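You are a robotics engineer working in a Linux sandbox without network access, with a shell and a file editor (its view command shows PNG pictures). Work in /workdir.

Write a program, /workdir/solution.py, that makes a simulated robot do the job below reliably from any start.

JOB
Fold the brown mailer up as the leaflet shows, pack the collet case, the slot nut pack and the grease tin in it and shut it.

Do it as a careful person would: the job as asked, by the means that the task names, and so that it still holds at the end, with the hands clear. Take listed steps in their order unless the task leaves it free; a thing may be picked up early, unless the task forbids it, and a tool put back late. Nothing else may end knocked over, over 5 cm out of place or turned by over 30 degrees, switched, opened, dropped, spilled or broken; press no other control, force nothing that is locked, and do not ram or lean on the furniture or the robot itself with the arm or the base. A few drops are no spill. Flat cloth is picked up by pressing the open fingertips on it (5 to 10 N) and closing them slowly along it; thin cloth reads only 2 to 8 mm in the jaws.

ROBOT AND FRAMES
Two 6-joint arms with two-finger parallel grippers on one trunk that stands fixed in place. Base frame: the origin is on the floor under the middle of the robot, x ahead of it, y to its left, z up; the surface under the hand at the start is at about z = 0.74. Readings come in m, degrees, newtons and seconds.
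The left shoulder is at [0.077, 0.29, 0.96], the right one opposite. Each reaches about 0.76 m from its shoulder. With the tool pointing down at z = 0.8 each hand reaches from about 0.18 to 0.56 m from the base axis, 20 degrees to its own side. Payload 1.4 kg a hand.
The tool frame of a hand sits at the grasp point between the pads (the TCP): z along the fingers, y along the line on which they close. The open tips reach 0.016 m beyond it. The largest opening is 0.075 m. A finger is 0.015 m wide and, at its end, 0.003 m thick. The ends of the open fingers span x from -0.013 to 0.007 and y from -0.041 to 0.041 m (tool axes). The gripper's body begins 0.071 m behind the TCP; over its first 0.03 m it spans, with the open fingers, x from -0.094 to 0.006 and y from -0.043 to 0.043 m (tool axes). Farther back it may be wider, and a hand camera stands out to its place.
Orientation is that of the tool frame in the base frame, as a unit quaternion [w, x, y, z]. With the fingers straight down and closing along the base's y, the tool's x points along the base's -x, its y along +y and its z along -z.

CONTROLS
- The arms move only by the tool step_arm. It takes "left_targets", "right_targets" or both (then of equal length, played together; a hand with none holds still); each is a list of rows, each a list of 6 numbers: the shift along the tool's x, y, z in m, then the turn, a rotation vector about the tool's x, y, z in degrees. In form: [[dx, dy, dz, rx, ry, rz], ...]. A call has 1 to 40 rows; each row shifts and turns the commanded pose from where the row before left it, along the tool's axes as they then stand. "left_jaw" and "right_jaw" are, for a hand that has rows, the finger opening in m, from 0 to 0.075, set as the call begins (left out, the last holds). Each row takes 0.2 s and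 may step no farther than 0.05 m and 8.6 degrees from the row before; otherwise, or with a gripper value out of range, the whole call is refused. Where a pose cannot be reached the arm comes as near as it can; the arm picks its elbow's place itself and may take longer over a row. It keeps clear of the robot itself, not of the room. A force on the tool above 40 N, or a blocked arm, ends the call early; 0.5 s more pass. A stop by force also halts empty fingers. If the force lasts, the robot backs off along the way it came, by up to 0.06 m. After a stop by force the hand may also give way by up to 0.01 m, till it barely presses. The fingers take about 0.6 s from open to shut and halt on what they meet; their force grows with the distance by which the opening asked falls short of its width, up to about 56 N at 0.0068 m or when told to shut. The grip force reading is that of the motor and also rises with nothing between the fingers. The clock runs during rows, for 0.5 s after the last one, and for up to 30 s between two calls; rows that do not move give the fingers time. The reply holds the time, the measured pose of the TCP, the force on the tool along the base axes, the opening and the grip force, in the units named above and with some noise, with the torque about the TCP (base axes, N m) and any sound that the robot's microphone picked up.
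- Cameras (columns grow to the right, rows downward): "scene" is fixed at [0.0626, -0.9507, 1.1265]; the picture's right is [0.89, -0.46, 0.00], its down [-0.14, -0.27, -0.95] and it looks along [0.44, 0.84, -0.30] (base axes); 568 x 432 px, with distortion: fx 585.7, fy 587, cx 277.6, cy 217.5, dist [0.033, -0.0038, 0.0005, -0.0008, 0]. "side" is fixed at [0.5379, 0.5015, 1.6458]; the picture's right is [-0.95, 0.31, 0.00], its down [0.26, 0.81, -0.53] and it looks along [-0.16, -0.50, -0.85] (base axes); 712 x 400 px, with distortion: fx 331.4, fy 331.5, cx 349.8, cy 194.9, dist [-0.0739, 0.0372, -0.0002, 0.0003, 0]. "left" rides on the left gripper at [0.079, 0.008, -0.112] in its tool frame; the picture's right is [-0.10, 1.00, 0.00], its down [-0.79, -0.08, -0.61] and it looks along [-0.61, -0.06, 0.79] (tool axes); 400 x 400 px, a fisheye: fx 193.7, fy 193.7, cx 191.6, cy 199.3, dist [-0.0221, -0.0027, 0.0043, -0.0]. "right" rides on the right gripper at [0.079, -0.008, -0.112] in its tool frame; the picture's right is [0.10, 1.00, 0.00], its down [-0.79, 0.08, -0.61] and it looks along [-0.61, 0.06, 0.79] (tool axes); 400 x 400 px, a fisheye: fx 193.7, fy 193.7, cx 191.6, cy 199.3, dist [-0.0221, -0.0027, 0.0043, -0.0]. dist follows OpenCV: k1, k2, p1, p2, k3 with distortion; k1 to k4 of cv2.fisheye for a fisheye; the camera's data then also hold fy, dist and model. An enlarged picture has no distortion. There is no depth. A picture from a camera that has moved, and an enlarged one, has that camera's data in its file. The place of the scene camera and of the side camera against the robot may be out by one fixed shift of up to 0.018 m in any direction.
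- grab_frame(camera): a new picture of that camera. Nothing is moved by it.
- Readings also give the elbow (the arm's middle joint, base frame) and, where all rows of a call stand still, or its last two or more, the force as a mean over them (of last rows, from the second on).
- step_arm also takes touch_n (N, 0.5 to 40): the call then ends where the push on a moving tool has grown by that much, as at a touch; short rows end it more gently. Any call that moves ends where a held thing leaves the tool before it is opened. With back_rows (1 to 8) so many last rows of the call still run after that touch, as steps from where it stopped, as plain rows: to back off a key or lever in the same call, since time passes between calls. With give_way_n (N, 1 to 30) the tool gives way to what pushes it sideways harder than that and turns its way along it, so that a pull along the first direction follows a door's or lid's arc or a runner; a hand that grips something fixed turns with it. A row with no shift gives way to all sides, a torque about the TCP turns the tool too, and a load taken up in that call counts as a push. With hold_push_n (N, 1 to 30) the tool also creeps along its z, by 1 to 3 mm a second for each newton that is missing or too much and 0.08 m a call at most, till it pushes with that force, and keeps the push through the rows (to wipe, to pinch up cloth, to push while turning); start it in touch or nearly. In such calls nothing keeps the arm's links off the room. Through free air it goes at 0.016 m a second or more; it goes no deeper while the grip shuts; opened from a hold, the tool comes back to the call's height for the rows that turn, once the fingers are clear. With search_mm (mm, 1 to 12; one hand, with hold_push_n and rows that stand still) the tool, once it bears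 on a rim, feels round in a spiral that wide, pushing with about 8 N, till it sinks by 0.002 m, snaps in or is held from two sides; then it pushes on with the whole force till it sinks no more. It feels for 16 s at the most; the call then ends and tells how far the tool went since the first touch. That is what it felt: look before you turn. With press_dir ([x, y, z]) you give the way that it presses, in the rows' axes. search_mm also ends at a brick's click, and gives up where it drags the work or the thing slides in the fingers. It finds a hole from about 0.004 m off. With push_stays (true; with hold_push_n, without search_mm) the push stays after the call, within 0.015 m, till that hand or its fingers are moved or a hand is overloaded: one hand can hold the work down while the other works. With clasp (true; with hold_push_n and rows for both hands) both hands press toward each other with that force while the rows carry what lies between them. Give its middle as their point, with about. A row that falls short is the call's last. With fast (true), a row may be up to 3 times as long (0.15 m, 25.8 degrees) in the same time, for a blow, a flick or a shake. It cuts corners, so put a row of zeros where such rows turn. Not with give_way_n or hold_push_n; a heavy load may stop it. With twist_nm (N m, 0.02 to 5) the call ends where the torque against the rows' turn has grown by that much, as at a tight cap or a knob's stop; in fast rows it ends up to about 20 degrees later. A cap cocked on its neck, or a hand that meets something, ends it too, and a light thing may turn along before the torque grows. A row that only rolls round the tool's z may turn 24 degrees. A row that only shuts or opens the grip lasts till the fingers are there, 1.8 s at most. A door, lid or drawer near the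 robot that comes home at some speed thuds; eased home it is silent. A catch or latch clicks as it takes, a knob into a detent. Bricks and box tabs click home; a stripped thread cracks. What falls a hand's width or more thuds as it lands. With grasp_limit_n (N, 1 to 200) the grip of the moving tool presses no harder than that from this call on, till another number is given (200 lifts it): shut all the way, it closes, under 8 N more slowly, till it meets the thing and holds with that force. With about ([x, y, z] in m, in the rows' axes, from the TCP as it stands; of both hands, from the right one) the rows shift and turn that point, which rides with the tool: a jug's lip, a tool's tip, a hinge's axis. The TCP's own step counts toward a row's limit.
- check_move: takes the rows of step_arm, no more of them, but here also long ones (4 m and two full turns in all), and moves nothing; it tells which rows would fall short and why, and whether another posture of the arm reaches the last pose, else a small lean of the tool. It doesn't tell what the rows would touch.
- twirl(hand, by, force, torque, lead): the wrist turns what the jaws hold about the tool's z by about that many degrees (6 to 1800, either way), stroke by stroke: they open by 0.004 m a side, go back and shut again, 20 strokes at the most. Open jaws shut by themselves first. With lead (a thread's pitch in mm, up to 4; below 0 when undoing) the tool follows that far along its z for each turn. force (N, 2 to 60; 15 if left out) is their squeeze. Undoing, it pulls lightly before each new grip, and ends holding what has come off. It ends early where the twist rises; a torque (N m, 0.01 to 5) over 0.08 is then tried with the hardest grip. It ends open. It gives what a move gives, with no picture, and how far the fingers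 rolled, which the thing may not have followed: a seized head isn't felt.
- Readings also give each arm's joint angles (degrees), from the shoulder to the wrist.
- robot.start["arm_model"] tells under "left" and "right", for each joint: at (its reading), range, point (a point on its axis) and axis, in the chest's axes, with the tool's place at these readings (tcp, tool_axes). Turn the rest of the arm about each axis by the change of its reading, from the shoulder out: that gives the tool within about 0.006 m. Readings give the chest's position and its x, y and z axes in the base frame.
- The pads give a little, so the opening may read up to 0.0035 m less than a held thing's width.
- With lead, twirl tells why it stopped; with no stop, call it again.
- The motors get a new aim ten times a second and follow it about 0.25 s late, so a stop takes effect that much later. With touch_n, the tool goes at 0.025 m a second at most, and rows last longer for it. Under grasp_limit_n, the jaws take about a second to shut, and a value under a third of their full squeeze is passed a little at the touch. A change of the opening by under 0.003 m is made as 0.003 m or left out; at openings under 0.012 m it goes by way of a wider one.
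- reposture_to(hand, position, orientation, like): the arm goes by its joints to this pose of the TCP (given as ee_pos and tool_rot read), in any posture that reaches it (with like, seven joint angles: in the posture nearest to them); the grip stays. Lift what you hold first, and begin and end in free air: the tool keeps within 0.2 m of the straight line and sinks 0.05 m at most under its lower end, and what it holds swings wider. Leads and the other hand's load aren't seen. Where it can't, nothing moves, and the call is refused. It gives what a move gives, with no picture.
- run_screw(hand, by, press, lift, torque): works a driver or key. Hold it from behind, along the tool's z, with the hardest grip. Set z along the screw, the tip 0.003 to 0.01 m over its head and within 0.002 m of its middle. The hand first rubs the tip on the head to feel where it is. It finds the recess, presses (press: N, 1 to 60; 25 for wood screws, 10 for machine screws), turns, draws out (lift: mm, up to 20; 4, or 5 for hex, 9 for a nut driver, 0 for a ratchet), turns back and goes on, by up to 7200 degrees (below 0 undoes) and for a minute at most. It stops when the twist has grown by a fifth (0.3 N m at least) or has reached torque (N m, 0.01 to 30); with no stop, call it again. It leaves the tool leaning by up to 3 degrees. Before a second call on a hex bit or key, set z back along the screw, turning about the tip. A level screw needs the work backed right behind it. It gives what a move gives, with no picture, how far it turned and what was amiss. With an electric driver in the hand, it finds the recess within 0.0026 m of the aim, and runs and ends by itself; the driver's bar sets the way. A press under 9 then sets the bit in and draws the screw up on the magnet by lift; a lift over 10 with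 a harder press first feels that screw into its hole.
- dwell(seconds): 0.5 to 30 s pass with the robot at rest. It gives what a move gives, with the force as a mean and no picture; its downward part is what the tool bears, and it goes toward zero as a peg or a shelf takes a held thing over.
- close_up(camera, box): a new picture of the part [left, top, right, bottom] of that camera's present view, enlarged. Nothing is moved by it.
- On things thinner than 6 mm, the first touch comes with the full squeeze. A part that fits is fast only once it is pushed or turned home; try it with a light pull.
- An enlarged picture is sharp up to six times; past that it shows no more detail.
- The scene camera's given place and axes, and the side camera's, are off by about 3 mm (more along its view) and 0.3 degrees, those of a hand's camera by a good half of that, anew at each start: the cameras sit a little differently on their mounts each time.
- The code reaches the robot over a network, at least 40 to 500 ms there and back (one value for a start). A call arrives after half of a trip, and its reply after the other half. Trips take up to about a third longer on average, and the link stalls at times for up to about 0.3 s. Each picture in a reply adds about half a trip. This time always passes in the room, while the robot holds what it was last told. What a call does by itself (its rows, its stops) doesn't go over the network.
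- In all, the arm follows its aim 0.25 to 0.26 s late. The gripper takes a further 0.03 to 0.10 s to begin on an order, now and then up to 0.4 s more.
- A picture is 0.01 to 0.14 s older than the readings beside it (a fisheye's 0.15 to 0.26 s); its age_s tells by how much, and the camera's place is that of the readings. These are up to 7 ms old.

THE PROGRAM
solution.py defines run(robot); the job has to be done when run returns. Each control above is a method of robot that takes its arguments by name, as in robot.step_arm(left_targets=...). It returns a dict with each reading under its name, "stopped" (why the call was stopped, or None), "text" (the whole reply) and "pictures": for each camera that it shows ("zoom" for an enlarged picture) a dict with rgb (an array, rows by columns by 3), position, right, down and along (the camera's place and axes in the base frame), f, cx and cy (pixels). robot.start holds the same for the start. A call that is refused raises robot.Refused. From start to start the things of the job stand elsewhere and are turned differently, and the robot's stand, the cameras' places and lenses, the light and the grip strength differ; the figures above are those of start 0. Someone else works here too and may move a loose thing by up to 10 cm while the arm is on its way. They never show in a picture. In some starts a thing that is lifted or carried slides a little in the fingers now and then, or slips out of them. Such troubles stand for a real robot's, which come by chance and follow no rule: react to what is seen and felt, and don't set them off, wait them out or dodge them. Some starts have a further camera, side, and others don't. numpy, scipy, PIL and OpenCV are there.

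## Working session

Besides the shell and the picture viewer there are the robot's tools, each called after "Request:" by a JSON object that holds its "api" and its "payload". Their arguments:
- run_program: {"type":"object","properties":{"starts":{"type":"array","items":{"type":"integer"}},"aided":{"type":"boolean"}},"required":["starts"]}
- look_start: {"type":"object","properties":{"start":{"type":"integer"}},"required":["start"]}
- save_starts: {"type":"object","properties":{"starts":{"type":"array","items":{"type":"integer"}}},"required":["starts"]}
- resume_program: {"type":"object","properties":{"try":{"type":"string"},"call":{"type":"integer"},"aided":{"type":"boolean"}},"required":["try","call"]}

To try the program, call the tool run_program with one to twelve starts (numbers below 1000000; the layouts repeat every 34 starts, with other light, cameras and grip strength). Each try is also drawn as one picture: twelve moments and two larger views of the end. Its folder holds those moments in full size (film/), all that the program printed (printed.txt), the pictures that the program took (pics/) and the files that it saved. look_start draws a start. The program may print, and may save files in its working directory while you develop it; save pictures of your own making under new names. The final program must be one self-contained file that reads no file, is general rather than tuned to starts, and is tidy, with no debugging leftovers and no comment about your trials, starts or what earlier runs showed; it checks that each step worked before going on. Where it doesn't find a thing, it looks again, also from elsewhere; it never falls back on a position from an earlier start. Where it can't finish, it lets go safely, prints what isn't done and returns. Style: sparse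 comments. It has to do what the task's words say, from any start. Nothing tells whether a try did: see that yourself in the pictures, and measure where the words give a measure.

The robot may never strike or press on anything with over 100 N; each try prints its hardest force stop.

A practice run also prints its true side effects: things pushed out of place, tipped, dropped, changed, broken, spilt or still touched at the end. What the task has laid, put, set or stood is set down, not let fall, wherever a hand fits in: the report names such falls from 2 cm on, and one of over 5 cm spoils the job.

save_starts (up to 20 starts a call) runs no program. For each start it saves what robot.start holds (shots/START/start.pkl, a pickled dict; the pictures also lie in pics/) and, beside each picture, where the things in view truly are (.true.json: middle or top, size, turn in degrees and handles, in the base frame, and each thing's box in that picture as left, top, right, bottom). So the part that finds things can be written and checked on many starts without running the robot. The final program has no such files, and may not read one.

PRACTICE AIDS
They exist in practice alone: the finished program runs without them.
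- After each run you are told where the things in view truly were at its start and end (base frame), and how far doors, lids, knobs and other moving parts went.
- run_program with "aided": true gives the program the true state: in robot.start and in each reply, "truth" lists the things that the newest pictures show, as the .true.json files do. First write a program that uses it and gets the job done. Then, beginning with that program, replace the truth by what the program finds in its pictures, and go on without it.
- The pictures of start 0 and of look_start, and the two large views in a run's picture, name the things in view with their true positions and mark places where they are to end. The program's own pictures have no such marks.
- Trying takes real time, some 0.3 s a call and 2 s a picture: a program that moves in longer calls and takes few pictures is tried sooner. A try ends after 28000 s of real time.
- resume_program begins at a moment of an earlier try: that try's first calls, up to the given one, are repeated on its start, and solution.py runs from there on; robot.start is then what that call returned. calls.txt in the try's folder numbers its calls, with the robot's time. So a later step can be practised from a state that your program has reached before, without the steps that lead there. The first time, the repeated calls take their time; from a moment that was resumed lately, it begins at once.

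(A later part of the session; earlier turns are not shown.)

```bash
cd /workdir && cat src/g_fold.py
```

```text
# ---------------------------------------------------------------- folding
# Card springs back, so walls and ears are bent to their stop at 140 degrees and held there for a while.
# Front wall, its ear, skew of the fingers, push, downward push.
FRONT_ROLL = ((0, 35, 6, 0, 0), (40, 34, 22, 0, 0), (70, 26, 42, 0, 0), (100, 6, 56, 0, 0), (120, 0, 58, 0, 0), (145, -3, 58, 0, 3))
# Back wall, lid, its wing, skew of the fingers, push, downward push.
BACK_ROLL = ((0, 0, 33, 20, 0, 0), (25, 3, 25, 5, 2, 0), (60, 4, 15, -15, 2, 0), (84, 4, 5, -23, 1.5, 0), (84, 4, 5, -23, 1, 3.5))
BACK_OVER = ((100, 4, 0, -27, 1, 4), (115, 2, -3, -27, 0, 4), (128, 3, -5, -27, 0, 4), (141, 4, -5, -27, 0, 5))
# Outer wall, wall top, inner wall, tilt and dip of the hand, jaw, push, reach along the inner wall, inward pull.
SIDE_SWEEP = ((8, 0, 0, 54, 9, 0, 0, 33, 0), (25, 5, 5, 54, 12, 0, .5, 33, 0), (45, 10, 6, 48, 22, 0, 1, 33, 0),
              (70, 16, 8, 33, 32, 12, 1, 33, 0), (90, 20, 10, 20, 36, 26, 1.5, 33, 0), (90, 38, 17, 12, 38, 50, 3, 28, 0))
SIDE_ROLL = ((90, 66, 17, 8, 38, 60, 3.5, 26, 1.2), (90, 82, 22, 4, 38, 60, 4, 28, 1.5), (90, 86, 42, 0, 38, 60, 3.5, 34, 1.5),
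             (90, 88, 58, 0, 36, 56, 3, 42, 1))
SIDE = 'outer', 'top', 'inner'


def partway(stages, angle):
    """The stage at which the first column has this angle, and the stages that follow it."""
    return A([np.interp(angle, A(stages)[:, 0], column) for column in A(stages).T]), [stage for stage in stages if stage[0] > angle + 5]


class Folder(Mover):
    def hold(self, arm, u, v, R, force=14, over=45):
        """Press the card to the table with shut fingertips."""
        def pose(height, push=0):
            return self.at(arm, (u, v, height), R, CORNER, -push * UP)

        self.travel({arm: pose(over)}, {arm: 0})
        self.rig.move(arm, pose(14), rest=0)
        self.rig.move(arm, pose(3), pose(3, 3), pose(3, force), speed=25)
        tell(self, f'hold {u} {v} {force}', arm, CORNER)

    def hold_base(self, arm):
        self.hold(arm, -24, 3, lean(188, 44, 183), 11, 85)

    def leave_base(self, arm):
        self.shift(arm, (0, 0, 40), (-60, 0, 50), (-90, 0, 10), rest=0)

    def prise(self, arm, edge, length, turn, dip, angle, moment=110, press=6, jaw=75, give=12):
        """Lift a flat flap by friction, one pad pushing on its free edge while the other finger just clears the card."""
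        edge = A([*edge, 0.])
        crease = edge + ALONG * length

        def lying(gap, height=0, inward=0, down=0):
            return self.at(arm, edge - ALONG * gap + UP * height, R, at, ALONG * inward - UP * down)

        def arc(a, radius=length, press=0., torque=0.):
            out, up = UP * sin(a) - ALONG * cos(a), UP * cos(a) + ALONG * sin(a)
            return self.at(arm, crease + out * radius, R, at, torque * up - press * out)

        def lift(angles):
            self.rig.move(arm, *(arc(a, length, press, moment / length * min(1, a / give)) for a in angles), speed=40)
            along, _, up = self.local(arm, at) - crease
            tell(self, f'prised {np.degrees(np.arctan2(up, -along)):.0f} r{np.hypot(along, up):.0f}/{length}', arm, at)
            return np.degrees(np.arctan2(up, -along)), np.hypot(along, up)

        for clearance in (9.5, 6, 14):
            R = Rz(turn) @ askew(180, np.degrees(clearance / jaw), -90, dip)
            at = fingertip(R, -ALONG, jaw)
            self.travel({arm: lying(12, 35)}, {arm: jaw})
            self.rig.move(arm, lying(12, 10), rest=0)
            self.rig.move(arm, lying(12), lying(11, 0, 0, 3.5), lying(0, 0, 2, 3.5), lying(0, 0, press + 1, 3), speed=25)
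            now, radius = lift((8, 16, 24))
            if radius > length - 13:
                break
            self.rig.move(arm, arc(35, radius), lying(12, 35), speed=50)
        else:
            raise Trouble('the finger slips off the edge')
        now, radius = lift(np.arange(32, angle + 1, 8))
        if angle - 16 < now < angle - 3:
            now, radius = lift([2 * angle - now])
        self.rig.move(arm, arc(now - 3), arc(now - 10, length + 16), arc(now - 10, length + 36), speed=40)
        tell(self, 'let go')
        if now > angle + 9:
            raise Trouble('the finger slips off the edge')

    def fork(self, panel, angles, spot, skew, push=0, down=0):
        """The left jaws on both faces of a flap, the fingers turned by `skew` in its plane."""
        pose = self.on_panel(self.left, panel, angles, (*spot, 0), aim((cos(skew), sin(skew), 0), A([0, -1, 0])), TIP, UP * push)
        pose.push -= UP * down
        return pose

    def wing_fork(self, back, lid, wing, *how):
        return self.fork('wingL', {'back': back, 'lid': lid, 'wingL': wing}, (-102, 160), *how)

    def ear_fork(self, front, ear, *how):
        return self.fork('front earL', {'front': front, 'front earL': ear}, (-108, -79), *how)

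    def pinch(self, fork, wall):
        """Slip one finger under a raised flap and shut the other on it."""
        def pose(out, height):
            return Pose(fork.place + self.axes @ (-out, 0, height), fork.R)

        rig, arm = self.rig, self.left
        self.travel({arm: pose(40, 30)}, {arm: np.interp(wall, (0, 25), (24, 40))})
        rig.move(arm, pose(40, 3.5), speed=40)
        rig.settle(arm)
        rig.move(arm, pose(0, 3), speed=40)
        rig.grip(arm, 0)
        tell(self, 'shut', arm)
        self.still_pinched(arm)

    def still_pinched(self, arm):
        if not 1 < arm.width < 5:
            raise Trouble('the card is not between the fingers')

    def raise_front(self):
        """Take the front wall by its left ear and roll it up."""
        rig, (L, R), front = self.rig, self.arms, max(self.angles['front'], 0)
        start, stages = partway(FRONT_ROLL, front * (front > 6))
        self.hold(R, -30, 15, lean(185, 38, 185), 14)
        if front + self.angles['front earL'] < 20:
            self.prise(L, (-140, -75), 50, 0, 3, 40, 55, 4.5)
        self.pinch(self.ear_fork(*start), front)
        rig.move(L, *(self.ear_fork(*stage) for stage in stages), speed=50)
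        tell(self, 'over', L)
        self.still_pinched(L)
        rig.wait(16)
        rig.move(L, self.ear_fork(110, 0, 58), self.ear_fork(86, 0, 58), speed=50)
        rig.grip(L, 30)
        self.shift(L, (-35, 0, 55))
        self.shift(R, UP * 45, rest=0)
        tell(self, 'out')

    def raise_back(self):
        """Take the lid by its left wing and roll it up, and the back wall with it."""
        rig, (L, R), back = self.rig, self.arms, max(self.angles['back'], 0)
        start, stages = partway(BACK_ROLL, back * (back > 6))
        if back < 10:
            self.hold(R, -45, 162, lean(232, 36, -80), 12)
            if self.angles['wingL'] < 20:
                self.prise(L, (-125.8, 168), 44, 0, 22, 40)
            self.pinch(self.wing_fork(*BACK_ROLL[0]), 0)
            self.shift(R, UP * 80, rest=0)
        self.hold(R, -50, 0, lean(188, 45, 195), 14, 70)
        if back >= 10:
            self.pinch(self.wing_fork(back, self.angles['lid'], *start[2:4]), back)
        rig.move(L, *(self.wing_fork(*stage) for stage in stages), speed=50)
        tell(self, 'up', L)
        self.still_pinched(L)
        self.shift(R, (0, 0, 30), (-170, -20, 30), rest=0)
        rig.move(L, *(self.wing_fork(*stage) for stage in BACK_OVER), speed=50)
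        tell(self, 'over', L)
        self.still_pinched(L)
        rig.wait(14)
        rig.move(L, self.wing_fork(120, 0, -5, -27, 0, 2), self.wing_fork(100, 0, -3, -27, 0, 1), self.wing_fork(88, -2, 0, -27), speed=50)
        rig.grip(L, 30)
        self.shift(L, (-60, -10, 25))
        tell(self, 'out')

    def fold_ear(self, arm, wall):
        """Push an ear round to its stop with the fingertips, so that it comes to rest near square."""
        s, name = (1 if wall == 'back' else -1), wall + ' earL'

        def pose(a, push=0., beyond=0, lift=0):
            late = np.clip((a - 30) / 50, 0, 1)
            turn, shift = panel_frames({wall: 82 + 8 * late, name: a})[name]
            if s > 0:
                R, at, radius = lean(230 - 10 * late, 50 + 5 * late, 302 + 8 * late), TIP + (1 - late) * A([7, 0, -16]), 49 - 13 * late
            else:
                R, at, radius = lean(185, 45, 190), TIP, 36
            place = turn @ (-90 - radius - beyond, s * (75 - (4 - 2 * s) * late), -2 - 3 * late) + shift + UP * lift
            return self.at(arm, place, R, at, turn @ (push * A([.8 * (1 - late), -.4 * late, 0]) * (s > 0) + push * UP))

        gap = -3 if s > 0 else -20
        self.travel({arm: pose(gap, 0, 30, 60)}, {arm: 0})
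        self.rig.move(arm, pose(gap, 0, 30), pose(gap, 0, 8), speed=60)
        self.rig.move(arm, pose(0, .5), pose(30, 1), *(pose(a, 1.5) for a in (60, 90, 115, 142)), speed=45)
        tell(self, 'ear', arm)
        self.rig.wait(8)
        self.rig.move(arm, pose(130), pose(100), pose(70), pose(60, 0, 40, 20), pose(60, 0, 50, 70), speed=60)
        tell(self, 'out')

    def hook(self, arm, u, v):
        """A fingertip behind the lid's wing."""
        R = lean(195, 66, 195)
        return self.at(arm, (u, v, 114), R, fingertip(R, A([0, 1, 0]), 75) * [0, 1, 1])

    def erect(self):
        """Folding the ears has leant both walls outward: nudge them upright again."""
        (L, R), poke = self.arms, lean(180, 25, 180)

        def stage(u, v, front, height=40):
            return self.hook(L, u, v), self.at(R, (-55, front, height), poke, fingertip(poke, A([0, -1, 0]), 50) * [0, 1, 1])

        behind = np.interp(self.angles['back'], (55, 72), (160, 118))
        self.travel(dict(zip((L, R), stage(-165, behind, -82, 90))), {L: 75, R: 50})
        for stages in ([(-108, behind, -82), (-108, 50, -55)], [(-108, 75, -70), (-108, 100, -82), (-165, 100, -82, 90)]):
            self.rig.lines(dict(zip((L, R), zip(*(stage(*s) for s in stages)))), speed=60)
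            tell(self, 'erect')

    def on_side(self, arm, outer, top, inner, R, jaw, push=0., reach=33, lift=0, finger=ALONG):
        """A fingertip on the outer face of a side's inner wall."""
        return self.on_panel(arm, 'innerL', {'outerL': outer, 'topL': top, 'innerL': inner}, (-153.1 - reach, -3, lift - 3),
                             R, fingertip(R, finger, jaw) * [0, 1, 1], UP * push, True)

    def side_angles(self, arm):
        """How far a side's outer wall is raised, and how far its inner wall is bent against that."""
        outer, top, inner = (self.angles[name + END[arm.side]] for name in SIDE)
        return A([outer, top + inner])

    def lift_side(self, arm):
        """Get one finger under a flat side and crease it up far enough for the shut fingers."""
        def scoop(outer, reach, lift=0, push=0):
            top = max(outer / 10, bent * (outer > 10))
            return self.on_side(arm, outer, top, outer / 10, Rz(24) @ askew(180, 52, -90, 8), 32, push, reach, lift, -ALONG)

        raised, bent = self.side_angles(arm)
        if raised + bent < 14:
            self.prise(arm, (-204.2, 0), 54, 10, 8, 56, 125, 7, 52, 24)
        self.travel({arm: scoop(0, 72, 35)}, {arm: 32})
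        self.rig.move(arm, scoop(0, 68, 14), scoop(0, 64, 6.5), speed=25)
        self.rig.settle(arm)
        self.rig.move(arm, scoop(0, 44, 6.5), scoop(3, 37, 1), speed=30)
        tip = scoop(0, 0).at * [1, arm.side, 1]
        tell(self, 'under', arm, tip)
        if self.local(arm, tip)[0] < -199:
            raise Trouble('the finger does not get under the side')
        self.rig.move(arm, scoop(20, 35, 0, 1), scoop(40, 35, 0, 1), scoop(60, 35, 0, 1), scoop(40, 35), scoop(20, 37), scoop(10, 70), speed=55)
        tell(self, 'scooped')

    def clamp(self, arm, u, z, down=0, v=3):
        return self.at(arm, (u, v, z), askew(180, 0, -90, 38), TIP, -down * UP)

    def hold_wall(self, arm):
        """Grip a finished side wall and bear down on it."""
        self.travel({arm: self.clamp(arm, -90, 75)}, {arm: 34})
        self.rig.move(arm, self.clamp(arm, -90, 14), speed=60)
        self.rig.move(arm, self.clamp(arm, -90, 14), jaw=3, rest=4)
        self.rig.move(arm, self.clamp(arm, -90, 14, 9), speed=30)
        tell(self, 'wall held', arm)

    def straddle(self, arm):
        """Bear on the card with open fingers, one on either side of a pair of ears."""
        self.travel({arm: self.clamp(arm, -95, 75, 0, 6)}, {arm: 44})
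        self.rig.move(arm, self.clamp(arm, -95, 16, 0, 6), speed=60, rest=0)
        self.rig.move(arm, *(self.clamp(arm, -95, 6, push, 6) for push in (0, 3, 11)), speed=25)
        tell(self, 'straddle', arm)

    def hold_ears(self, arm, v):
        """Pinch the tips of both ears lightly and draw them down, which sets the front and back walls upright."""
        height = np.interp(min(self.angles['front'], self.angles['back']), (72, 81), (22, 15))
        self.let_go(arm, 0)
        self.rig.move(arm, self.clamp(arm, -95, 32, 0, v), self.clamp(arm, -94, height, 0, v), speed=60)
        self.rig.settle(arm)
        self.rig.move(arm, self.clamp(arm, -93, height, 0, v), jaw=0, rest=14, squeeze=8)
        tell(self, 'ears', arm)
        self.rig.move(arm, *(self.clamp(arm, -93, z, push, v) for z, push in ((height - 4, 3), (6, 7), (5, 10))), speed=25)
        tell(self, 'ears held', arm)

    def let_go(self, arm, rise):
        self.shift(arm, UP)
        self.rig.grip(arm, 44, 3)
        if rise:
            self.shift(arm, (0, -rise / 8, rise), speed=80)

    def lock_side(self, arm, clicks, first):
        """Squeeze a rolled side together and push down until the pads slip, which drags both tabs home."""
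        rig, other = self.rig, self.other(arm)

        def stroke():
            rig.move(arm, self.clamp(arm, -89, 21), jaw=6.5, speed=30, rest=4)
            tell(self, f'shut {arm.squeeze}', arm)
            for wide, tight in ((11, 7.2), (12.5, 6.5), (11, 7.6)):
                if arm.squeeze > 21:
                    rig.grip(arm, wide)
                    rig.grip(arm, tight)
                    tell(self, f'eased {arm.squeeze}', arm)
            for push in range(10, 40, 4):
                if rig.clicks < clicks and 7 < arm.width < 11 and self.local(arm)[2] > 7 and arm.force[2] < 28:
                    rig.move(arm, self.clamp(arm, -89, 21 - push / 4, push), speed=15)
                    tell(self, f'slid {push}', arm)

        with suppress(Trouble):
            rig.move(arm, self.clamp(arm, -80, 18), jaw=34, speed=30, rest=2)
        for v in (None, 2.5, 10.5, None, 6.5, None):
            with suppress(Trouble):
                stroke()
            missed = arm.width < 7
            with suppress(Trouble):
                rig.move(arm, self.clamp(arm, -89, max(self.local(arm)[2], 5)), speed=30)
            if rig.clicks >= clicks or missed:
                break
            with suppress(Trouble):
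                rig.move(arm, self.clamp(arm, -89, 21), jaw=12.5, speed=30, rest=2)
                if first and v:
                    self.hold_ears(other, v)
        with suppress(Trouble):
            rig.move(arm, self.clamp(arm, -89, 18), jaw=60, speed=30, rest=3)
        rig.move(arm, self.clamp(arm, -89, 75), speed=60)

    def catch_side(self, arm):
        """Take up a rolled side that has sprung open: one finger raises its outer wall, the other bends its inner wall down."""
        def pose(u, z, tilt, jaw):
            R = Ry(-tilt) @ askew(180, 0, -90, 34)
            return self.at(arm, (u, 0, z), R, fingertip(R, -ALONG, jaw) * [0, 1, 1])

        self.travel({arm: pose(-165, 70, 35, 70)}, {arm: 70})
        self.rig.move(arm, pose(-160, 36, 35, 70), pose(-97, 36, 35, 70), speed=60)
        tell(self, 'caught')
        for stage in ((-97, 34, 15, 50), (-97, 22, 0, 44)):
            self.rig.move(arm, pose(*stage), jaw=stage[3], speed=40)
            tell(self, 'caught')

    def sweep_side(self, arm, reached, half_way):
        """Sweep a side up with one fingertip and roll its inner wall over the ears."""
        raised, bent = self.side_angles(arm)

        def pose(outer, top, inner, tilt, dip, jaw, push, reach, inward, lift=0):
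            R = Rz(np.interp(outer, (25, 70), (24, 0))) @ Ry(-tilt) @ askew(180, 0, -90, dip)
            pose = self.on_side(arm, outer, max(top, (bent - inner) * (outer > 20)), inner, R, jaw, push, reach, lift)
            pose.push += self.axes @ ALONG * arm.side * inward
            return pose

        def through(stages):
            for stage in stages:
                self.rig.move(arm, pose(*stage), jaw=stage[5], speed=50, rest=0)
            tell(self, f'{stage}', arm, pose(*stage).at * [1, arm.side, 1])

        if raised > 25:
            start, stages = partway(SIDE_SWEEP[:-1], raised)
            self.travel({arm: pose(*start[:6], 0, 33, 0, -35)}, {arm: start[5]})
            through([start, *stages, SIDE_SWEEP[-1]])
        else:
            self.lift_side(arm)
            through([(8, 0, 0, 54, 9, 0, 0, 70, 0), *SIDE_SWEEP])
        reached((52, 15), (35, 20), (12, 10))
        half_way()
        through(SIDE_ROLL)

    def roll_side(self, arm, clicks, expected):
        """Roll a side in and lock it while the other hand holds the far end; `expected` follows how far it has got."""
        other, first, end = self.other(arm), arm is self.right, END[arm.side]

        def reached(*angles):
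            expected.update(zip((name + end for name in SIDE), angles))

        def set_walls():
            if first:
                self.hold_ears(other, 6.5)

        reached(*((self.angles[name + end], doubt) for name, doubt in zip(SIDE, (10, 12, 2))))
        if first:
            expected.update({'back': (80, 6), 'front': (82, 6)})
            self.square_up(self.stations[1])
            self.straddle(other)
        else:
            self.hold_wall(other)
        if self.side_angles(arm).sum() > 135:
            self.catch_side(arm)
            set_walls()
        else:
            self.sweep_side(arm, reached, set_walls)
        reached((70, 20), (60, 20), (80, 25))
        try:
            self.lock_side(arm, clicks, first)
        finally:
            if self.rig.clicks >= clicks:
                reached((90, 2), (81, 0), (99, 0))
                expected.update({'back': (88, 4), 'front': (88, 4), 'front ear' + end: (90, 0), 'back ear' + end: (90, 0)})
        self.let_go(other, 75)
        tell(self, 'out')

    def carry_box(self, goal):
        """Both hands hold the side walls and slide the box."""
        def hands(*places, **options):
            self.rig.lines({arm: [self.clamp(arm, *place) for place in places] for arm in self.arms}, **options)

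        self.travel({arm: self.clamp(arm, -90, 75) for arm in self.arms}, {arm: 34 for arm in self.arms})
        hands((-90, 14), speed=60)
        hands((-90, 14), jaws={arm: 4 for arm in self.arms}, rest=4)
        self.locate(np.r_[goal, self.state[3:]])
        hands((-90, 15), speed=30, rest=2)
        hands((-90, 14), jaws={arm: 34 for arm in self.arms}, rest=4)
        hands((-90, 80), speed=60)

    def stand(self, least, *names):
        return all(self.angles[name] > least for name in names)

    def fold_front(self):
        self.attempt('raising the front wall', self.raise_front, {'front': (82, 12), 'front earL': (0, 10)}, lambda: self.stand(70, 'front'), 4)

    def fold_back(self):
        def step():
            self.square_up(self.stations[0])
            self.raise_back()

        self.attempt('raising the back wall', step, {'back': (81, 12), 'lid': (0, 6), 'wingL': (0, 10)}, lambda: self.stand(70, 'back'), 4)

    def fold_ears(self):
        def unfolded(arm):
            return [wall for wall in ('back', 'front') if not self.stand(least - 4 * (wall == 'front'), f'{wall} ear{END[arm.side]}')]

        def step(arm):
            self.square_up(self.stations[1])
            self.hold_base(self.other(arm))
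            for wall in unfolded(arm):
                self.fold_ear(arm, wall)
            self.leave_base(self.other(arm))

        def erect(least):
            self.attempt('setting the walls upright', self.erect, {'back': (81, 6), 'front': (82, 6)},
                         lambda: self.stand(least, 'back', 'front'), 2, needed=False)

        for least in (75, 75, 70, 65):
            for arm in self.arms:
                expected = {'back': (74, 6), 'front': (77, 6), **{f'{wall} ear{END[arm.side]}': (82, 10) for wall in unfolded(arm)}}
                erect(66)
                self.attempt('folding the ears in', lambda: step(arm), expected, lambda: not unfolded(arm), 1, needed=False)
            erect(79)
            if not any(map(unfolded, self.arms)):
                return
        raise Trouble('the ears do not stay folded in')

    def fold_sides(self):
        for arm in (self.right, self.left):
            clicks, expected = self.rig.clicks + 2, {}
            self.attempt('rolling a side wall in', lambda: self.roll_side(arm, clicks, expected), expected, lambda: self.rig.clicks >= clicks, 5)
        station = self.stations[2]
        self.attempt('squaring the box up', lambda: self.carry_box(station.goal), None, lambda: station.suits(self.state), 2, needed=False)
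```

```bash
cd /workdir && cat src/f_move.py; cat dev/aid.py; cat dev/x4.py
```

```text
# ---------------------------------------------------------------- making room and bringing the mailer round
DIP = 26
BITE = 11
# Places on the flat mailer's edge that a fingertip can push, with the edge's outward direction.
EDGES = [(s * u, v, 90 - s * (90 - normal)) for s in (1, -1) for u, v, normal in (
    (204.2, 0, 0), (140, 76, 0), (140, -76, 0), (125.8, 171, 0), (128, 95.5, 60), (128, -95.5, -60), (104, 196.7, 70),
    (50, -106.6, -90), (40, 257.3, 90))]
# Where the fingers come low while folding.
LANES = [(s * u, v) for s in (1, -1) for u, v in ((235, -25), (235, 35), (170, -75), (170, 60), (160, 170), (0, 260), (110, 260))]


def clasps():
    """Pairs of edge places that face each other, with the direction from the first to the second and the edges' own."""
    for *a, out_a in EDGES:
        for *b, out_b in EDGES:
            way = np.degrees(np.arctan2(b[1] - a[1], b[0] - a[0]))
            skews = wrap(A([out_a + 180, out_b]) - way)
            if abs(skews).max() < 24 and a != b:
                yield A([(*a, 0), (*b, 0)]), way, skews


def distance_to(states, spots):
    """For each cell of the table, how far it is from the mailer in these states and from fingers at these spots."""
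    free = np.ones(GRID.shape[:2], 'u1')
    for state in states:
        for outline in np.split(rims(state)[0], CUTS):
            cv2.fillPoly(free, [cells(outline)[:, ::-1].copy()], 0)
    for spot in spots:
        cv2.circle(free, cells(spot)[::-1].tolist(), 35 // CELL, 0, -1)
    return cv2.distanceTransform(free, cv2.DIST_L2, 5) * CELL


class Station:
    """Where the mailer may lie for a step: ranges of x and y, and spheres round it (u, v, z, radius) that must clear the room."""

    def __init__(self, bench, xs, ys, outposts, wish):
        self.bench, self.outposts = bench, A(outposts, float)
        self.xs, self.ys = np.maximum(xs, bench.near + 85), np.minimum(ys, bench.left - 250)
        places = [A([x, y, -90]) for x in np.linspace(*self.xs, 5) for y in np.linspace(*self.ys, 12)]
        self.goal = max(places, key=lambda place: self.room(place) - np.linalg.norm((place[:2] - wish[:2]) * (.3, .06)))

    def room(self, state):
        centres = self.outposts[:, :3] @ Rz(state[2]).T + (*state[:2], 0)
        return min((self.bench.room(centres) - self.outposts[:, 3]).min(), 22)

    def suits(self, state):
        x, y, yaw = state[:3]
        return (self.xs[0] - 5 < x < self.xs[1] + 9 and self.ys[0] - 18 < y < self.ys[1] + 10 and abs(yaw + 90) < 4.5
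                and self.room(state) > self.room(self.goal) - 9)


class Mover(Job):
    def find(self, thing, arm=None):
        """Make sure where a thing lies: from where the arm stands, else in the last views, else by looking around."""
        def seen(views):
            if thing.place is not None and thing.refine(views):
                return True
            thing.search(views, self.bench.on_table(GRID) & (self.bench.off_leaflet(GRID) > 15))
            return thing.place is not None and thing.refine(views)

        last = thing.place
        if seen([self.look(arm)] if arm else self.views):
            return
        targets = [(x, y, 0) for y in (-250, 300, 0, -450) for x in (400, 520)]
        for target in targets if last is None else [last, *targets]:
            hand = self.left if target[1] > self.centre[1] else self.right
            poses = [self.sight(hand, target, *sight) for sight in SIGHTS]
            pose = max(poses, key=lambda pose: min(self.ease(hand, pose, floor=60), 25))
            if self.ease(hand, pose, floor=60) > 10:
                self.travel({self.other(hand): self.rest(self.other(hand))})
                self.travel({hand: pose}, rest=2)
                if seen([self.look(hand)]):
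                    return
        raise Trouble(f'the {thing.name} is not to be found')

    def grasp(self, thing, place, heading, dip, height=0, push=0):
        """Jaws across a thing, the camera toward `heading`; the tool point is the middle of its underside."""
        R = askew(heading - 90, 0, heading, dip)
        at = TIP + R.T @ Rz(heading) @ A([(-15 - thing.berth[1]) * dip / DIP, 0, BITE - thing.size[2]])
        return Pose(place + UP * height, R, at, -push * UP)

    def grasp_ease(self, arm, thing, place, heading, dip):
        others = [other for other in self.things if other is not thing and other.place is not None]
        low = self.ease(arm, self.grasp(thing, place, heading, dip), jaw=thing.size[1] + 22, things=others)
        return low if low < 0 else min(low, self.ease(arm, self.grasp(thing, place, heading, dip, 60)))

    def best_grasp(self, thing, dips, arms):
        """The arm, heading and dip that take a thing most freely, and how freely."""
        headings = range(60, 301, 20) if thing.round else (thing.yaw % 360, (thing.yaw + 180) % 360)
        options = [(arm, heading, dip) for arm in arms for heading in headings for dip in dips]
        ease, _, best = max((min(self.grasp_ease(arm, thing, thing.place, heading, dip), 22) - abs(dip - DIP) / 12 - abs(heading - 180) / 90
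                             + arm.side * (thing.place[1] - 30) / 80, -k, (arm, heading, dip)) for k, (arm, heading, dip) in enumerate(options))
        return best, self.grasp_ease(best[0], thing, thing.place, *best[1:])

    def holds(self, arm, thing):
        return thing.size[1] - 4 < arm.width < thing.size[1] + 3

    def carry(self, arm, thing, *waypoints, **options):
        if self.holds(arm, thing):
            self.rig.move(arm, *waypoints, **options)
        if not self.holds(arm, thing):
            raise Trouble(f'the {thing.name} is not in the hand')

    def pick_up(self, thing, dips, arms, height):
        """Look at a thing from close by, take it and lift it; returns arm, heading and dip, or None if no grasp is free."""
        for _ in range(8):
            (arm, heading, dip), ease = self.best_grasp(thing, dips, arms)
            if ease < 3:
                return None
            place, yaw, opening = thing.place, thing.yaw, thing.size[1] + 22
            self.travel({self.other(arm): self.rest(self.other(arm))})
            self.travel({arm: self.grasp(thing, place, heading, dip, 60)}, {arm: opening}, rest=2)
            self.find(thing, arm)
            turn = 0 if thing.round else wrap(2 * (thing.yaw - yaw)) / 2
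            if np.linalg.norm(thing.place - place) > 15 or abs(turn) > 15:
                continue
            place, heading = thing.place, heading + turn
            with suppress(Trouble):
                self.rig.move(arm, self.grasp(thing, place, heading, dip, 28), speed=60, rest=0)
                self.rig.settle(arm)
                self.rig.move(arm, self.grasp(thing, place, heading, dip), speed=30)
                self.rig.grip(arm, thing.size[1] - 4.5, 5)
                self.carry(arm, thing, self.grasp(thing, place, heading, dip, height), speed=60)
                return arm, heading, dip
            self.rig.grip(arm, 75)
            self.rig.move(arm, self.grasp(thing, place, heading, dip, 70), speed=60, rest=2)
            self.find(thing, arm)
        raise Trouble(f'the {thing.name} cannot be picked up')

    def put_down(self, arm, thing, dip):
        """Lower a thing to the table where it is, if the hand still has it, and lift the hand."""
        at, (p, R) = self.grasp(thing, UP, 0, dip).at, arm.pose(arm.goal)
        thing.place, thing.yaw = (p + R @ at) * (1, 1, 0), np.degrees(np.arctan2(R[1, 0], R[0, 0]))
        if self.holds(arm, thing):
            low = Pose(thing.place, R, at)
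            with suppress(Trouble):
                self.rig.move(arm, low, Pose(thing.place, R, at, -3 * UP), speed=25)
            self.rig.move(arm, low, jaw=thing.size[1] + 16, rest=3)
        self.rig.move(arm, Pose(thing.place + UP * 60, R, at), speed=60, rest=2)

    def park(self, thing, now, later):
        """Set a thing down where it is out of the way now and, if it can be, later as well."""
        held = self.pick_up(thing, (DIP, 38, 12, 0, -15), self.arms, 40)
        if not held:
            raise Trouble(f'the {thing.name} is out of reach')
        arm, heading, dip = held
        start, apart = thing.place, np.full(now.shape, 130.)
        for other in self.things:
            if other is not thing and other.place is not None:
                apart = np.minimum(apart, np.linalg.norm(GRID - other.place, axis=2))
        merit = np.minimum(later, 75) + apart / 3 - np.linalg.norm(GRID - start, axis=2) / 25 + np.minimum(self.bench.room(GRID), 130) / 6
        merit[(now < thing.radius + 18) | (apart < 85) | ~self.bench.on_table(GRID, thing.radius + 15)] = -np.inf
        spots, merit = GRID[::4, ::4].reshape(-1, 3), merit[::4, ::4].ravel()
        order = np.argsort(-merit)[:np.isfinite(merit).sum()]
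        choices = ((spot, turn, bow) for spot in spots[order] for turn in (180, 180 - 35 * arm.side, 180 - 70 * arm.side, 180 + 35 * arm.side)
                   if min(self.grasp_ease(arm, thing, spot, turn, d) for d in (dip, DIP)) > 14 for bow in (0, 50, 100))
        for spot, turn, bow in choices:
            way = [self.grasp(thing, start + (spot - start) * s - ALONG * bow * sin(180 * s ** .6), heading + (turn - heading) * s, dip, 40)
                   for s in np.linspace(0, 1, 10)[1:]]
            if min(self.ease(arm, pose, jaw=thing.size[1]) for pose in way) > 2 and self.bench.room(A([pose.place for pose in way])).min() > thing.radius:
                break
        else:
            spot, turn, way = start, heading, [self.grasp(thing, start, heading, dip, 40)]
        with suppress(Trouble):
            self.carry(arm, thing, *way, self.grasp(thing, spot, turn, dip, 12), speed=90, rest=0)
        self.put_down(arm, thing, dip)
        self.find(thing, arm)
        if spot is start:
            raise Trouble(f'there is no room to put the {thing.name} aside')

    def clear(self, now, later):
        """Move aside whatever lies in the area needed now; True if anything had to be moved."""
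        moved = False
        for _ in range(8):
            blocking = [thing for thing in self.things if now[tuple(cells(thing.place))] < thing.radius + 6]
            if not blocking:
                return moved
            self.park(max(blocking, key=lambda thing: self.best_grasp(thing, (DIP, 12), self.arms)[1]), now, later)
            moved = True
        raise Trouble('the things cannot be got out of the way')

    def pad(self, arm, clasp, state, dip, gap=0, height=0, down=0., squeeze=0., pull=NO_FORCE):
        """The outer finger's pad against the flat mailer's edge."""
        (spots, way, skews), axes, k = clasp, Rz(state[2]), self.arms.index(arm)
        R, inward = Rz(skews[k]) @ askew(way + 90 + 90 * arm.side, 7, way - 90, dip), arm.side * unit(spots[1] - spots[0])
        place = (*state[:2], height) + axes @ (spots[k] - inward * gap)
        return Pose(place, axes @ R, fingertip(R, -inward, 75), axes @ inward * squeeze + pull - down * UP)

    def stroke(self, clasp, path):
        """How far along a path this clasp can take the mailer, and each hand's dip."""
        def reach(arm, dip):
            for k, state in enumerate(path):
                pose = self.pad(arm, clasp, state, dip, 8)
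                if abs(wrap(state[2] + clasp[1] + 90)) > 48 or not self.bench.on_table(pose.place, 12) or self.ease(arm, pose) < 9:
                    return k
            return len(path)

        best = [max((reach(arm, dip), -dip) for dip in (3, 14, 26)) for arm in self.arms]
        return min(best)[0] - 1, [-dip for _, dip in best]

    def routes(self, goal):
        """Ways to the goal on which the mailer clears the leaflet and the wall, the shortest first."""
        def middle(state):
            return A([*(state[:2] + (Rz(state[2]) @ MIDDLE)[:2]), state[2]])

        def room(path):
            return min(self.bench.room(outline @ Rz(yaw).T + (x, y, 0)).min() for x, y, yaw in path)

        outline, start, end = rims(flat(0, 0, 0))[0][::4], middle(self.state), middle(goal)
        end[2] = start[2] + wrap(end[2] - start[2])
        turns = [start[:2], end[:2], *((x, end[1] + y) for x in np.minimum((400, 440), self.bench.wall - 238) for y in (-40, 0, 40, 80, 120))]
        ways = [[start, end], *([start, (*turn, start[2]), (*turn, end[2]), end] for turn in turns)]
        ways += [[start, (*turn, (start[2] + end[2]) / 2), end] for turn in turns[2:]]
        paths = []
        for way in map(A, ways):
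            path = [start]
            for a, b in zip(way, way[1:]):
                path += list(np.linspace(a, b, 1 + int(np.ceil(np.linalg.norm((b - a) / (25, 25, 7)))))[1:])
            paths.append(A([(*(point[:2] - (Rz(point[2]) @ MIDDLE)[:2]), point[2]) for point in path]))
        least = min(room(paths[0][[0, -1]]) - 2, 10)
        return sorted((path for path in paths if room(path) > least), key=len)

    def plan(self, goal):
        """The strokes that bring the mailer to its goal: each a clasp, the dips and a path."""
        plans = []
        for path in self.routes(goal):
            strokes = []
            while len(path) > 1:
                _, (steps, dips), clasp = max(((found[0] - abs(clasp[2]).max() / 10 - 5 * self.slips.count(clasp[0].tolist()) + 3 * (found[0] == len(path) - 1), found, clasp) for clasp in clasps()
                                               for found in [self.stroke(clasp, path)]), key=lambda choice: (choice[1][0] > 0, choice[0]))
                if steps < 1:
                    break
                strokes.append((clasp, dips, path[:steps + 1]))
                path = path[steps:]
            else:
                plans.append(strokes)
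                if len(strokes) == 1 or len(plans) == 3:
                    break
        if not plans:
            raise Trouble('the mailer cannot be brought within reach')
        return min(plans, key=len)

    def drag(self, clasp, dips, path):
        """Clasp the flat mailer between two finger pads and slide it along a path."""
        def hands(state, *how, pulls=(NO_FORCE, NO_FORCE)):
            return {arm: self.pad(arm, clasp, state, dip, *how, pull=pull) for arm, dip, pull in zip(self.arms, dips, pulls)}

        def through(*stages, **options):
            return self.rig.lines({arm: [stage[arm] for stage in stages] for arm in self.arms}, **options)

        here, end = path[0], path[-1]
        self.travel(hands(here, 9, 45), {arm: 75 for arm in self.arms})
        through(hands(here, 9, 10), rest=0)
        through(hands(here, 9, 0), hands(here, 9, 0, 3), speed=25)
        through(hands(here, 0, 0, 3, 2), hands(here, 0, 0, 2, 6), speed=25)
        for k, (a, b) in enumerate(zip(path, path[1:])):
            tips = [arm.point(pose.at) for arm, pose in hands(a).items()]
            tell(self, f'span {np.linalg.norm(tips[1] - tips[0]) - np.linalg.norm(clasp[0][1] - clasp[0][0]):.0f} z {tips[0][2]:.1f} {tips[1][2]:.1f}') if k < 2 else 0
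            if np.linalg.norm(tips[1] - tips[0]) < np.linalg.norm(clasp[0][1] - clasp[0][0]) - 32:
                raise Trouble('a finger slips off the edge')
            steps = (*(b - a)[:2], 0) + clasp[0] @ (Rz(b[2]) - Rz(a[2])).T
            through(hands(b, 0, 0, 1, 6, pulls=[.8 * step / (np.linalg.norm(step) + 2) for step in steps]), speed=60, rest=0)
            self.locate(np.r_[b, self.state[3:]])
        through(hands(end, 0, 0, .8, 5), hands(end, 0, 2, 0, 1), hands(end, 10, 4), hands(end, 14, 45), speed=50)

    def choose_stations(self):
        """Where the mailer is to lie while its long walls are raised, for its ears and sides, and for packing."""
        first = Station(self.bench, (376, 388), (20, 75), ((126, 202, 86, 22), (235, 60, 20, 10), (140, 105, 0, 5), (77, 257, 0, 0)), (384, 35))
        second = Station(self.bench, (362, 386), (20, 135), ((274, 85, 58, 22), (304, 37, 47, 22), (326, 22, 41, 22)), first.goal)
        third = Station(self.bench, (390, 394), (20, 70), ((228, 23, 72, 22), (283, 73, 176, 26)), (392, 35))
        self.stations = first, second, third

    def square_up(self, station):
        """Slide the mailer, one or both long walls raised, by the ends of its flat sides."""
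        def slide():
            count = 2 + int(np.linalg.norm((self.state[:3] - station.goal) / (25, 25, 7)))
            self.drag((A([(-204.2, 0, 0), (204.2, 0, 0)]), 0, (0, 0)), (3, 3), np.linspace(self.state[:3], station.goal, count))

        if all(abs(self.angles['outer' + end]) + abs(self.angles['top' + end] + self.angles['inner' + end]) < 7 for end in 'LR'):
            self.attempt('squaring the mailer up', slide, None, lambda: station.suits(self.state), 2, needed=False)

    def arrange(self):
        """Bring the mailer before the robot with its lid away from it, and put the things out of the way."""
        self.choose_stations()
        goal, second = (station.goal for station in self.stations[:2])
        lanes = [(x, y, 0) + Rz(yaw) @ (u, v, 0) for x, y, yaw in (goal, second) for u, v in LANES]
        for _ in range(20):
            for thing in self.things:
                self.find(thing)
            if self.stations[0].suits(self.state):
                self.work_area = distance_to([self.state, flat(*second)], lanes)
                if not self.clear(self.work_area, self.work_area):
                    return
                self.inspect()
                continue
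            strokes = self.plan(goal)
            areas = [([flat(*state) for state in path], [self.pad(arm, clasp, state, 0, 8).place for state in path for arm in self.arms])
                     for clasp, _, path in strokes]
            later = distance_to(sum((area[0] for area in areas), [flat(*second)]), sum((area[1] for area in areas), lanes))
            if self.clear(distance_to(*areas[0]), later):
                self.inspect()
                continue
            clasp, dips, path = strokes[0]
            try:
                self.drag(clasp, dips, path)
            except Trouble as trouble:
                print(f'sliding the mailer: {trouble}')
                self.back_off()
            self.inspect()
            if (abs(wrap(self.state[:3] - path[-1])) > (20, 20, 8)).any():
                self.slips.append(clasp[0].tolist())
        raise Trouble('the mailer cannot be brought into place')


# ---------------------------------------------------------------- practice aids
import pickle, json, time
np.set_printoptions(precision=1, suppress=True, linewidth=200)
SHORT = {'front wall': 'front', 'back wall': 'back', 'lid': 'lid', 'tuck flap': 'tuck'}
for _w, _e in (('left', 'L'), ('right', 'R')):
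    SHORT.update({f'{_w} front ear': 'front ear' + _e, f'{_w} back ear': 'back ear' + _e, f'{_w} lid wing': 'wing' + _e,
                  f'{_w} outer wall': 'outer' + _e, f'{_w} wall top': 'top' + _e, f'{_w} inner wall': 'inner' + _e})
def true_state(reading):
    th = {t['name']: t for t in reading.get('truth', [])}; m = th.get('brown mailer')
    ang = {SHORT[n[13:]]: t['now'] for n, t in th.items() if 'now' in t and n[13:] in SHORT}
    if m is None: return None, None, ang, th
    c = A(m['centre']) * 1000 - TABLE; yaw = m['yaw']; fr = panel_frames(ang); num = 0
    for n, t in th.items():
        k = SHORT.get(n[13:])
        if k and 'pivot' in t and k[:3] in ('out', 'top') and (k[0] == 'o' or 'outer' + k[-1] in ang):
            R, s = fr[k]; l = R @ [*PANELS[k][1], 0] + s; d = A(t['pivot']) * 1000 - TABLE - c
            num += complex(d[0], d[1]) * complex(l[0], l[1]).conjugate()
    if abs(num) > 1e4: yaw = yaw + np.clip(wrap(np.degrees(np.angle(num)) - yaw), -.5, .5)
    B = Rz(yaw); loc = lambda n, k: (A(th['brown mailer ' + n][k]) * 1000 - TABLE - A([c[0], c[1], 0])) @ B
    for w, sg in (('back', 1), ('front', -1)):
        for e in ('left', 'right'):
            if w not in ang and f'brown mailer {e} {w} ear' in th:
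                a = A(th[f'brown mailer {e} {w} ear']['axis']) @ B * (1 if e == 'left' else -1); ang[w] = np.degrees(np.arctan2(a[2] * sg, a[1]))
    for e in ('left', 'right'):
        if f'brown mailer {e} lid wing' in th:
            a = A(th[f'brown mailer {e} lid wing']['axis']) @ B * (1 if e == 'left' else -1); tot = np.degrees(np.arctan2(a[2], a[1]))
            if 'back' in ang and 'lid' not in ang: ang['lid'] = wrap(tot - ang['back'])
            if 'lid' in ang and 'back' not in ang: ang['back'] = wrap(tot - ang['lid'])
    return c, yaw, dict(sorted(ang.items(), key=lambda i: NAMES.index(i[0]))), th
def tell(job, tag='', arm=None, at=TIP, last={}):
    c, yaw, ang, th = true_state(job.rig.reading); s = ''
    if arm is not None: s = f' at {job.local(arm, A(at, float)).round().astype(int)} F {(-arm.force @ job.axes * [arm.side, 1, 1]).round().astype(int)} w{arm.width:.1f}'
    print(f'[{job.rig.n}] {tag}{s} |', '' if c is None else f'{c[0]:.0f},{c[1]:.0f} y{yaw:.1f} t{th["brown mailer"]["tilt"]}',
          ' '.join(f"{k.replace('front ear', 'fe').replace('back ear', 'be')}={v:.0f}" for k, v in ang.items() if abs(v - last.get(k, 0)) > 1.2)); last.update({k: v for k, v in ang.items() if abs(v - last.get(k, 0)) > 1.2})
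def see(job):
    c, yaw, ang, th = true_state(job.rig.reading)
    if c is not None: job.centre, job.axes = A([c[0], c[1], 0]), Rz(yaw)
    job.angles.update(ang)
    for t in job.things:
        if t.name in th: t.place, t.yaw = (A(th[t.name]['centre']) * 1000 - TABLE) * [1, 1, 0], th[t.name]['yaw']
def where(job):
    c, yaw, ang, th = true_state(job.rig.reading); c, B = (job.centre, job.axes) if c is None else (c * [1, 1, 0], Rz(yaw))
    return {t.name[:4]: ((((A(th[t.name]['centre']) * 1000 - TABLE) - c) @ B).round().astype(int).tolist(), th[t.name]['tilt']) for t in job.things if t.name in th}
_call = Rig.call
def _counted(self, control, **k):
    r = _call(self, control, **k); self.n += 1
    if r.get('stopped'): print(f'  [{self.n}] stopped:', r['stopped'][:110])
    odd = [l for l in r.get('text', '').split('\n') if l.strip() and not l.startswith(('t:', 'left_', 'right_', 'chest', 'left joints allow', 'right joints allow', 'truth', 'stops so far'))]
    if odd and control not in ('close_up', 'grab_frame') and not r.get('stopped'): print(f'  [{self.n}] text:', ' / '.join(odd).replace('out of reach, approached as far as the arm can', 'short')[:200])
    snd = [l for l in r.get('text', '').split('\n') if re.search('click|sound|thud|hear', l)]
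    if snd and r.get('stopped'): print(f'  [{self.n}] SOUND', snd[0][:100])
    self.bad += bool(r.get('stopped') or 'out of reach' in r.get('text', ''))
    if self.bad > 14: raise SystemExit
    return r
Rig.call = _counted; Rig.n = 0; Rig.bad = 0
def snap(job, cam='scene', P=(0, 30, 50), half=170, name=None):
    c = job.cams.get(cam) or job.cams['scene']; cam = cam if cam in job.cams else 'scene'
    d = (job.centre + job.axes @ A(P, float) + TABLE) / 1000 - c['position']; z = d @ c['along']
    x = d @ c['right'] / z * c['f'] + c['cx']; y = d @ c['down'] / z * c['f'] + c['cy']; r = half / 1000 / z * c['f']; H, W = c['rgb'].shape[:2]
    im = job.rig.call('close_up', camera=cam, box=[int(max(0, x - r)), int(max(0, y - r * .75)), int(min(W, x + r)), int(min(H, y + r * .75))])['pictures']['zoom']['rgb']
    job.snaps.append(cv2.putText(cv2.resize(im, (480, 360), interpolation=cv2.INTER_AREA), f'{job.rig.n} {name or ""}', (4, 16), 0, .55, (255, 255, 0), 1))
    S = job.snaps + [job.snaps[0] * 0] * (-len(job.snaps) % 3)
    cv2.imwrite('snaps.png', np.vstack([np.hstack(S[i:i + 3]) for i in range(0, len(S), 3)])[..., ::-1])
def save(job, tag):
    d = dict(arms=[a.__dict__ for a in job.arms], things=[t.__dict__ for t in job.things], bench=job.bench.__dict__, n=job.rig.n, cams=job.cams,
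             rest={k: v for k, v in job.__dict__.items() if k in ('state', 'work_area', 'gauge', 'slips')})
    pickle.dump(d, open(f'state_{tag}.pkl', 'wb')); print(f'== saved {tag} at call {job.rig.n} t={job.rig.reading["t"]:.0f}')
def begin(robot, run=None, tag=None):
    st = robot.start
    if run: robot.start = pickle.load(open('/workdir/shots/9/start.pkl', 'rb'))
    job = Closer(robot); job.snaps = []; job.gauge = np.zeros(3); job.cams = {k: v for k, v in st.get('pictures', {}).items() if k in ('scene', 'side')}
    if run:
        d = pickle.load(open(f'/workdir/runs/{run}/state_{tag}.pkl', 'rb')); job.rig.n = d['n']; job.cams = d['cams']; job.rig.reading = robot.start = st
        for o, v in zip([*job.arms, *job.things], d['arms'] + d['things']): o.__dict__.update(v)
        job.bench = Bench.__new__(Bench); job.bench.__dict__.update(d['bench']); job.__dict__.update(d['rest']); job.locate(job.state); job.choose_stations()
        if 'left_ee_pos' in st:
            for a in job.arms: a.read(st)
    return job
def compare(job, tag='seen'):
    c, yaw, ang, th = true_state(job.rig.reading)
    if c is None: return print(f'[{job.rig.n}] {tag}', job.state[:3], {k: round(v) for k, v in job.angles.items() if abs(v) > 3})
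    e = job.state[:3] - (*c[:2], yaw); e[2] = wrap(e[2])
    print(f'[{job.rig.n}] {tag} {job.state[:3]} err {e}', ' '.join(f"{k.replace('front ear', 'fe').replace('back ear', 'be')}={v:.0f}/{job.angles[k]:.0f}" for k, v in ang.items() if abs(v - job.angles[k]) > 3))
def spy(cls, name, after):
    f = getattr(cls, name)
    def g(self, *a, **k):
        r = f(self, *a, **k); after(self, r, *a); return r
    setattr(cls, name, g)
def _found(job, r, t, arm=None):
    th = true_state(job.rig.reading)[3]
    if arm and t.name in th: print(f'[{job.rig.n}] {t.name[:6]} {t.place[:2]} err {t.place[:2] - A(th[t.name]["centre"][:2]) * 1000} {0 if t.round else wrap(2 * (t.yaw - th[t.name]["yaw"])) / 2:.0f}')
spy(Job, 'inspect', lambda job, r, *a: compare(job)); spy(Mover, 'find', _found)
spy(Mover, 'drag', lambda job, r, c, d, p: tell(job, f'drag {c[0][:, :2].round().astype(int).tolist()} {d} {p[0]} -> {p[-1]}'))
def zoom(job, arm, P, half, size=720):
    c = job.rig.call('grab_frame', camera=arm.name)['pictures'][arm.name]
    d = (job.centre + job.axes @ A(P, float) + TABLE) / 1000 - c['position']; x, y, z = d @ c['right'], d @ c['down'], d @ c['along']
    r = np.hypot(x, y); th = np.arctan2(r, z); u, v = c['cx'] + c['f'] * th * x / r, c['cy'] + c['f'] * th * y / r; h = half / 1000 / np.linalg.norm(d) * c['f']
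    im = job.rig.call('close_up', camera=arm.name, box=[int(max(0, u - h)), int(max(0, v - h)), int(min(400, u + h)), int(min(400, v + h))])['pictures']['zoom']
    job.zooms = getattr(job, 'zooms', []) + [cv2.resize(im['rgb'], (size, size))]; cv2.imwrite('zooms.png', np.hstack(job.zooms)[..., ::-1]); return im
STAGES = dict(s='survey', a='arrange', f='fold_front', b='fold_back', e='fold_ears', w='fold_sides', p='pack', z='shut')
def play(robot, stages='safbewpz', run=None, tag=None, fresh=True):
    import traceback
    job = begin(robot, run, tag)
    try:
        if run and fresh:
            for a in job.arms: a.reset(); a.adrift = True
            job.inspect()
        for k in stages:
            getattr(job, STAGES[k])()
            if k == 's': compare(job); job.choose_stations(); print('stations', *(s.goal for s in job.stations))
            save(job, k)
    except Exception as e:
        print('FAILED', repr(e), [(f.name, f.lineno) for f in traceback.extract_tb(e.__traceback__)][1:]); tell(job)
    except SystemExit: print('too many stops')
    sys.stdout.flush(); open('log.txt', 'w').write(''.join(LOG)); _print(''.join(LOG[-3:])[-400:])
    return job
import sys, builtins, io
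LOG = []; _print = builtins.print
def print(*a, **k):
    b = io.StringIO(); _print(*a, **k, file=b); LOG.append(b.getvalue()); open('log.txt', 'a').write(b.getvalue())
def follow(job, base={}):
    c, yaw, ang, th = true_state(job.rig.reading); now = A([c[0], c[1], yaw]); base.setdefault('d', job.state[:3] - now)
    job.locate(np.r_[now + base['d'], job.state[3:]])
def fine(job, arm, tag):
    ang = true_state(job.rig.reading)[2]; e = END[arm.side]; o, t, i = (ang.get(k + e, np.nan) for k in SIDE)
    u = -93.2 - 53.1 * cos(o) - 6.8 * cos(o + t) - 54.4 * cos(o + t + i); z = 1.5 + 53.1 * sin(o) + 6.8 * sin(o + t) + 54.4 * sin(o + t + i)
    print(f'[{job.rig.n}] {tag} at {job.local(arm).round().astype(int)} Fz{-arm.force[2]:.0f} w{arm.width:.1f} g{job.rig.reading[arm.name + "_gripper_force"]} | {o} {t} {i} tab {u:.2f} {z:.2f} f{ang.get("front", 0):.0f} b{ang.get("back", 0):.0f}')
def run(robot): play(robot)
```

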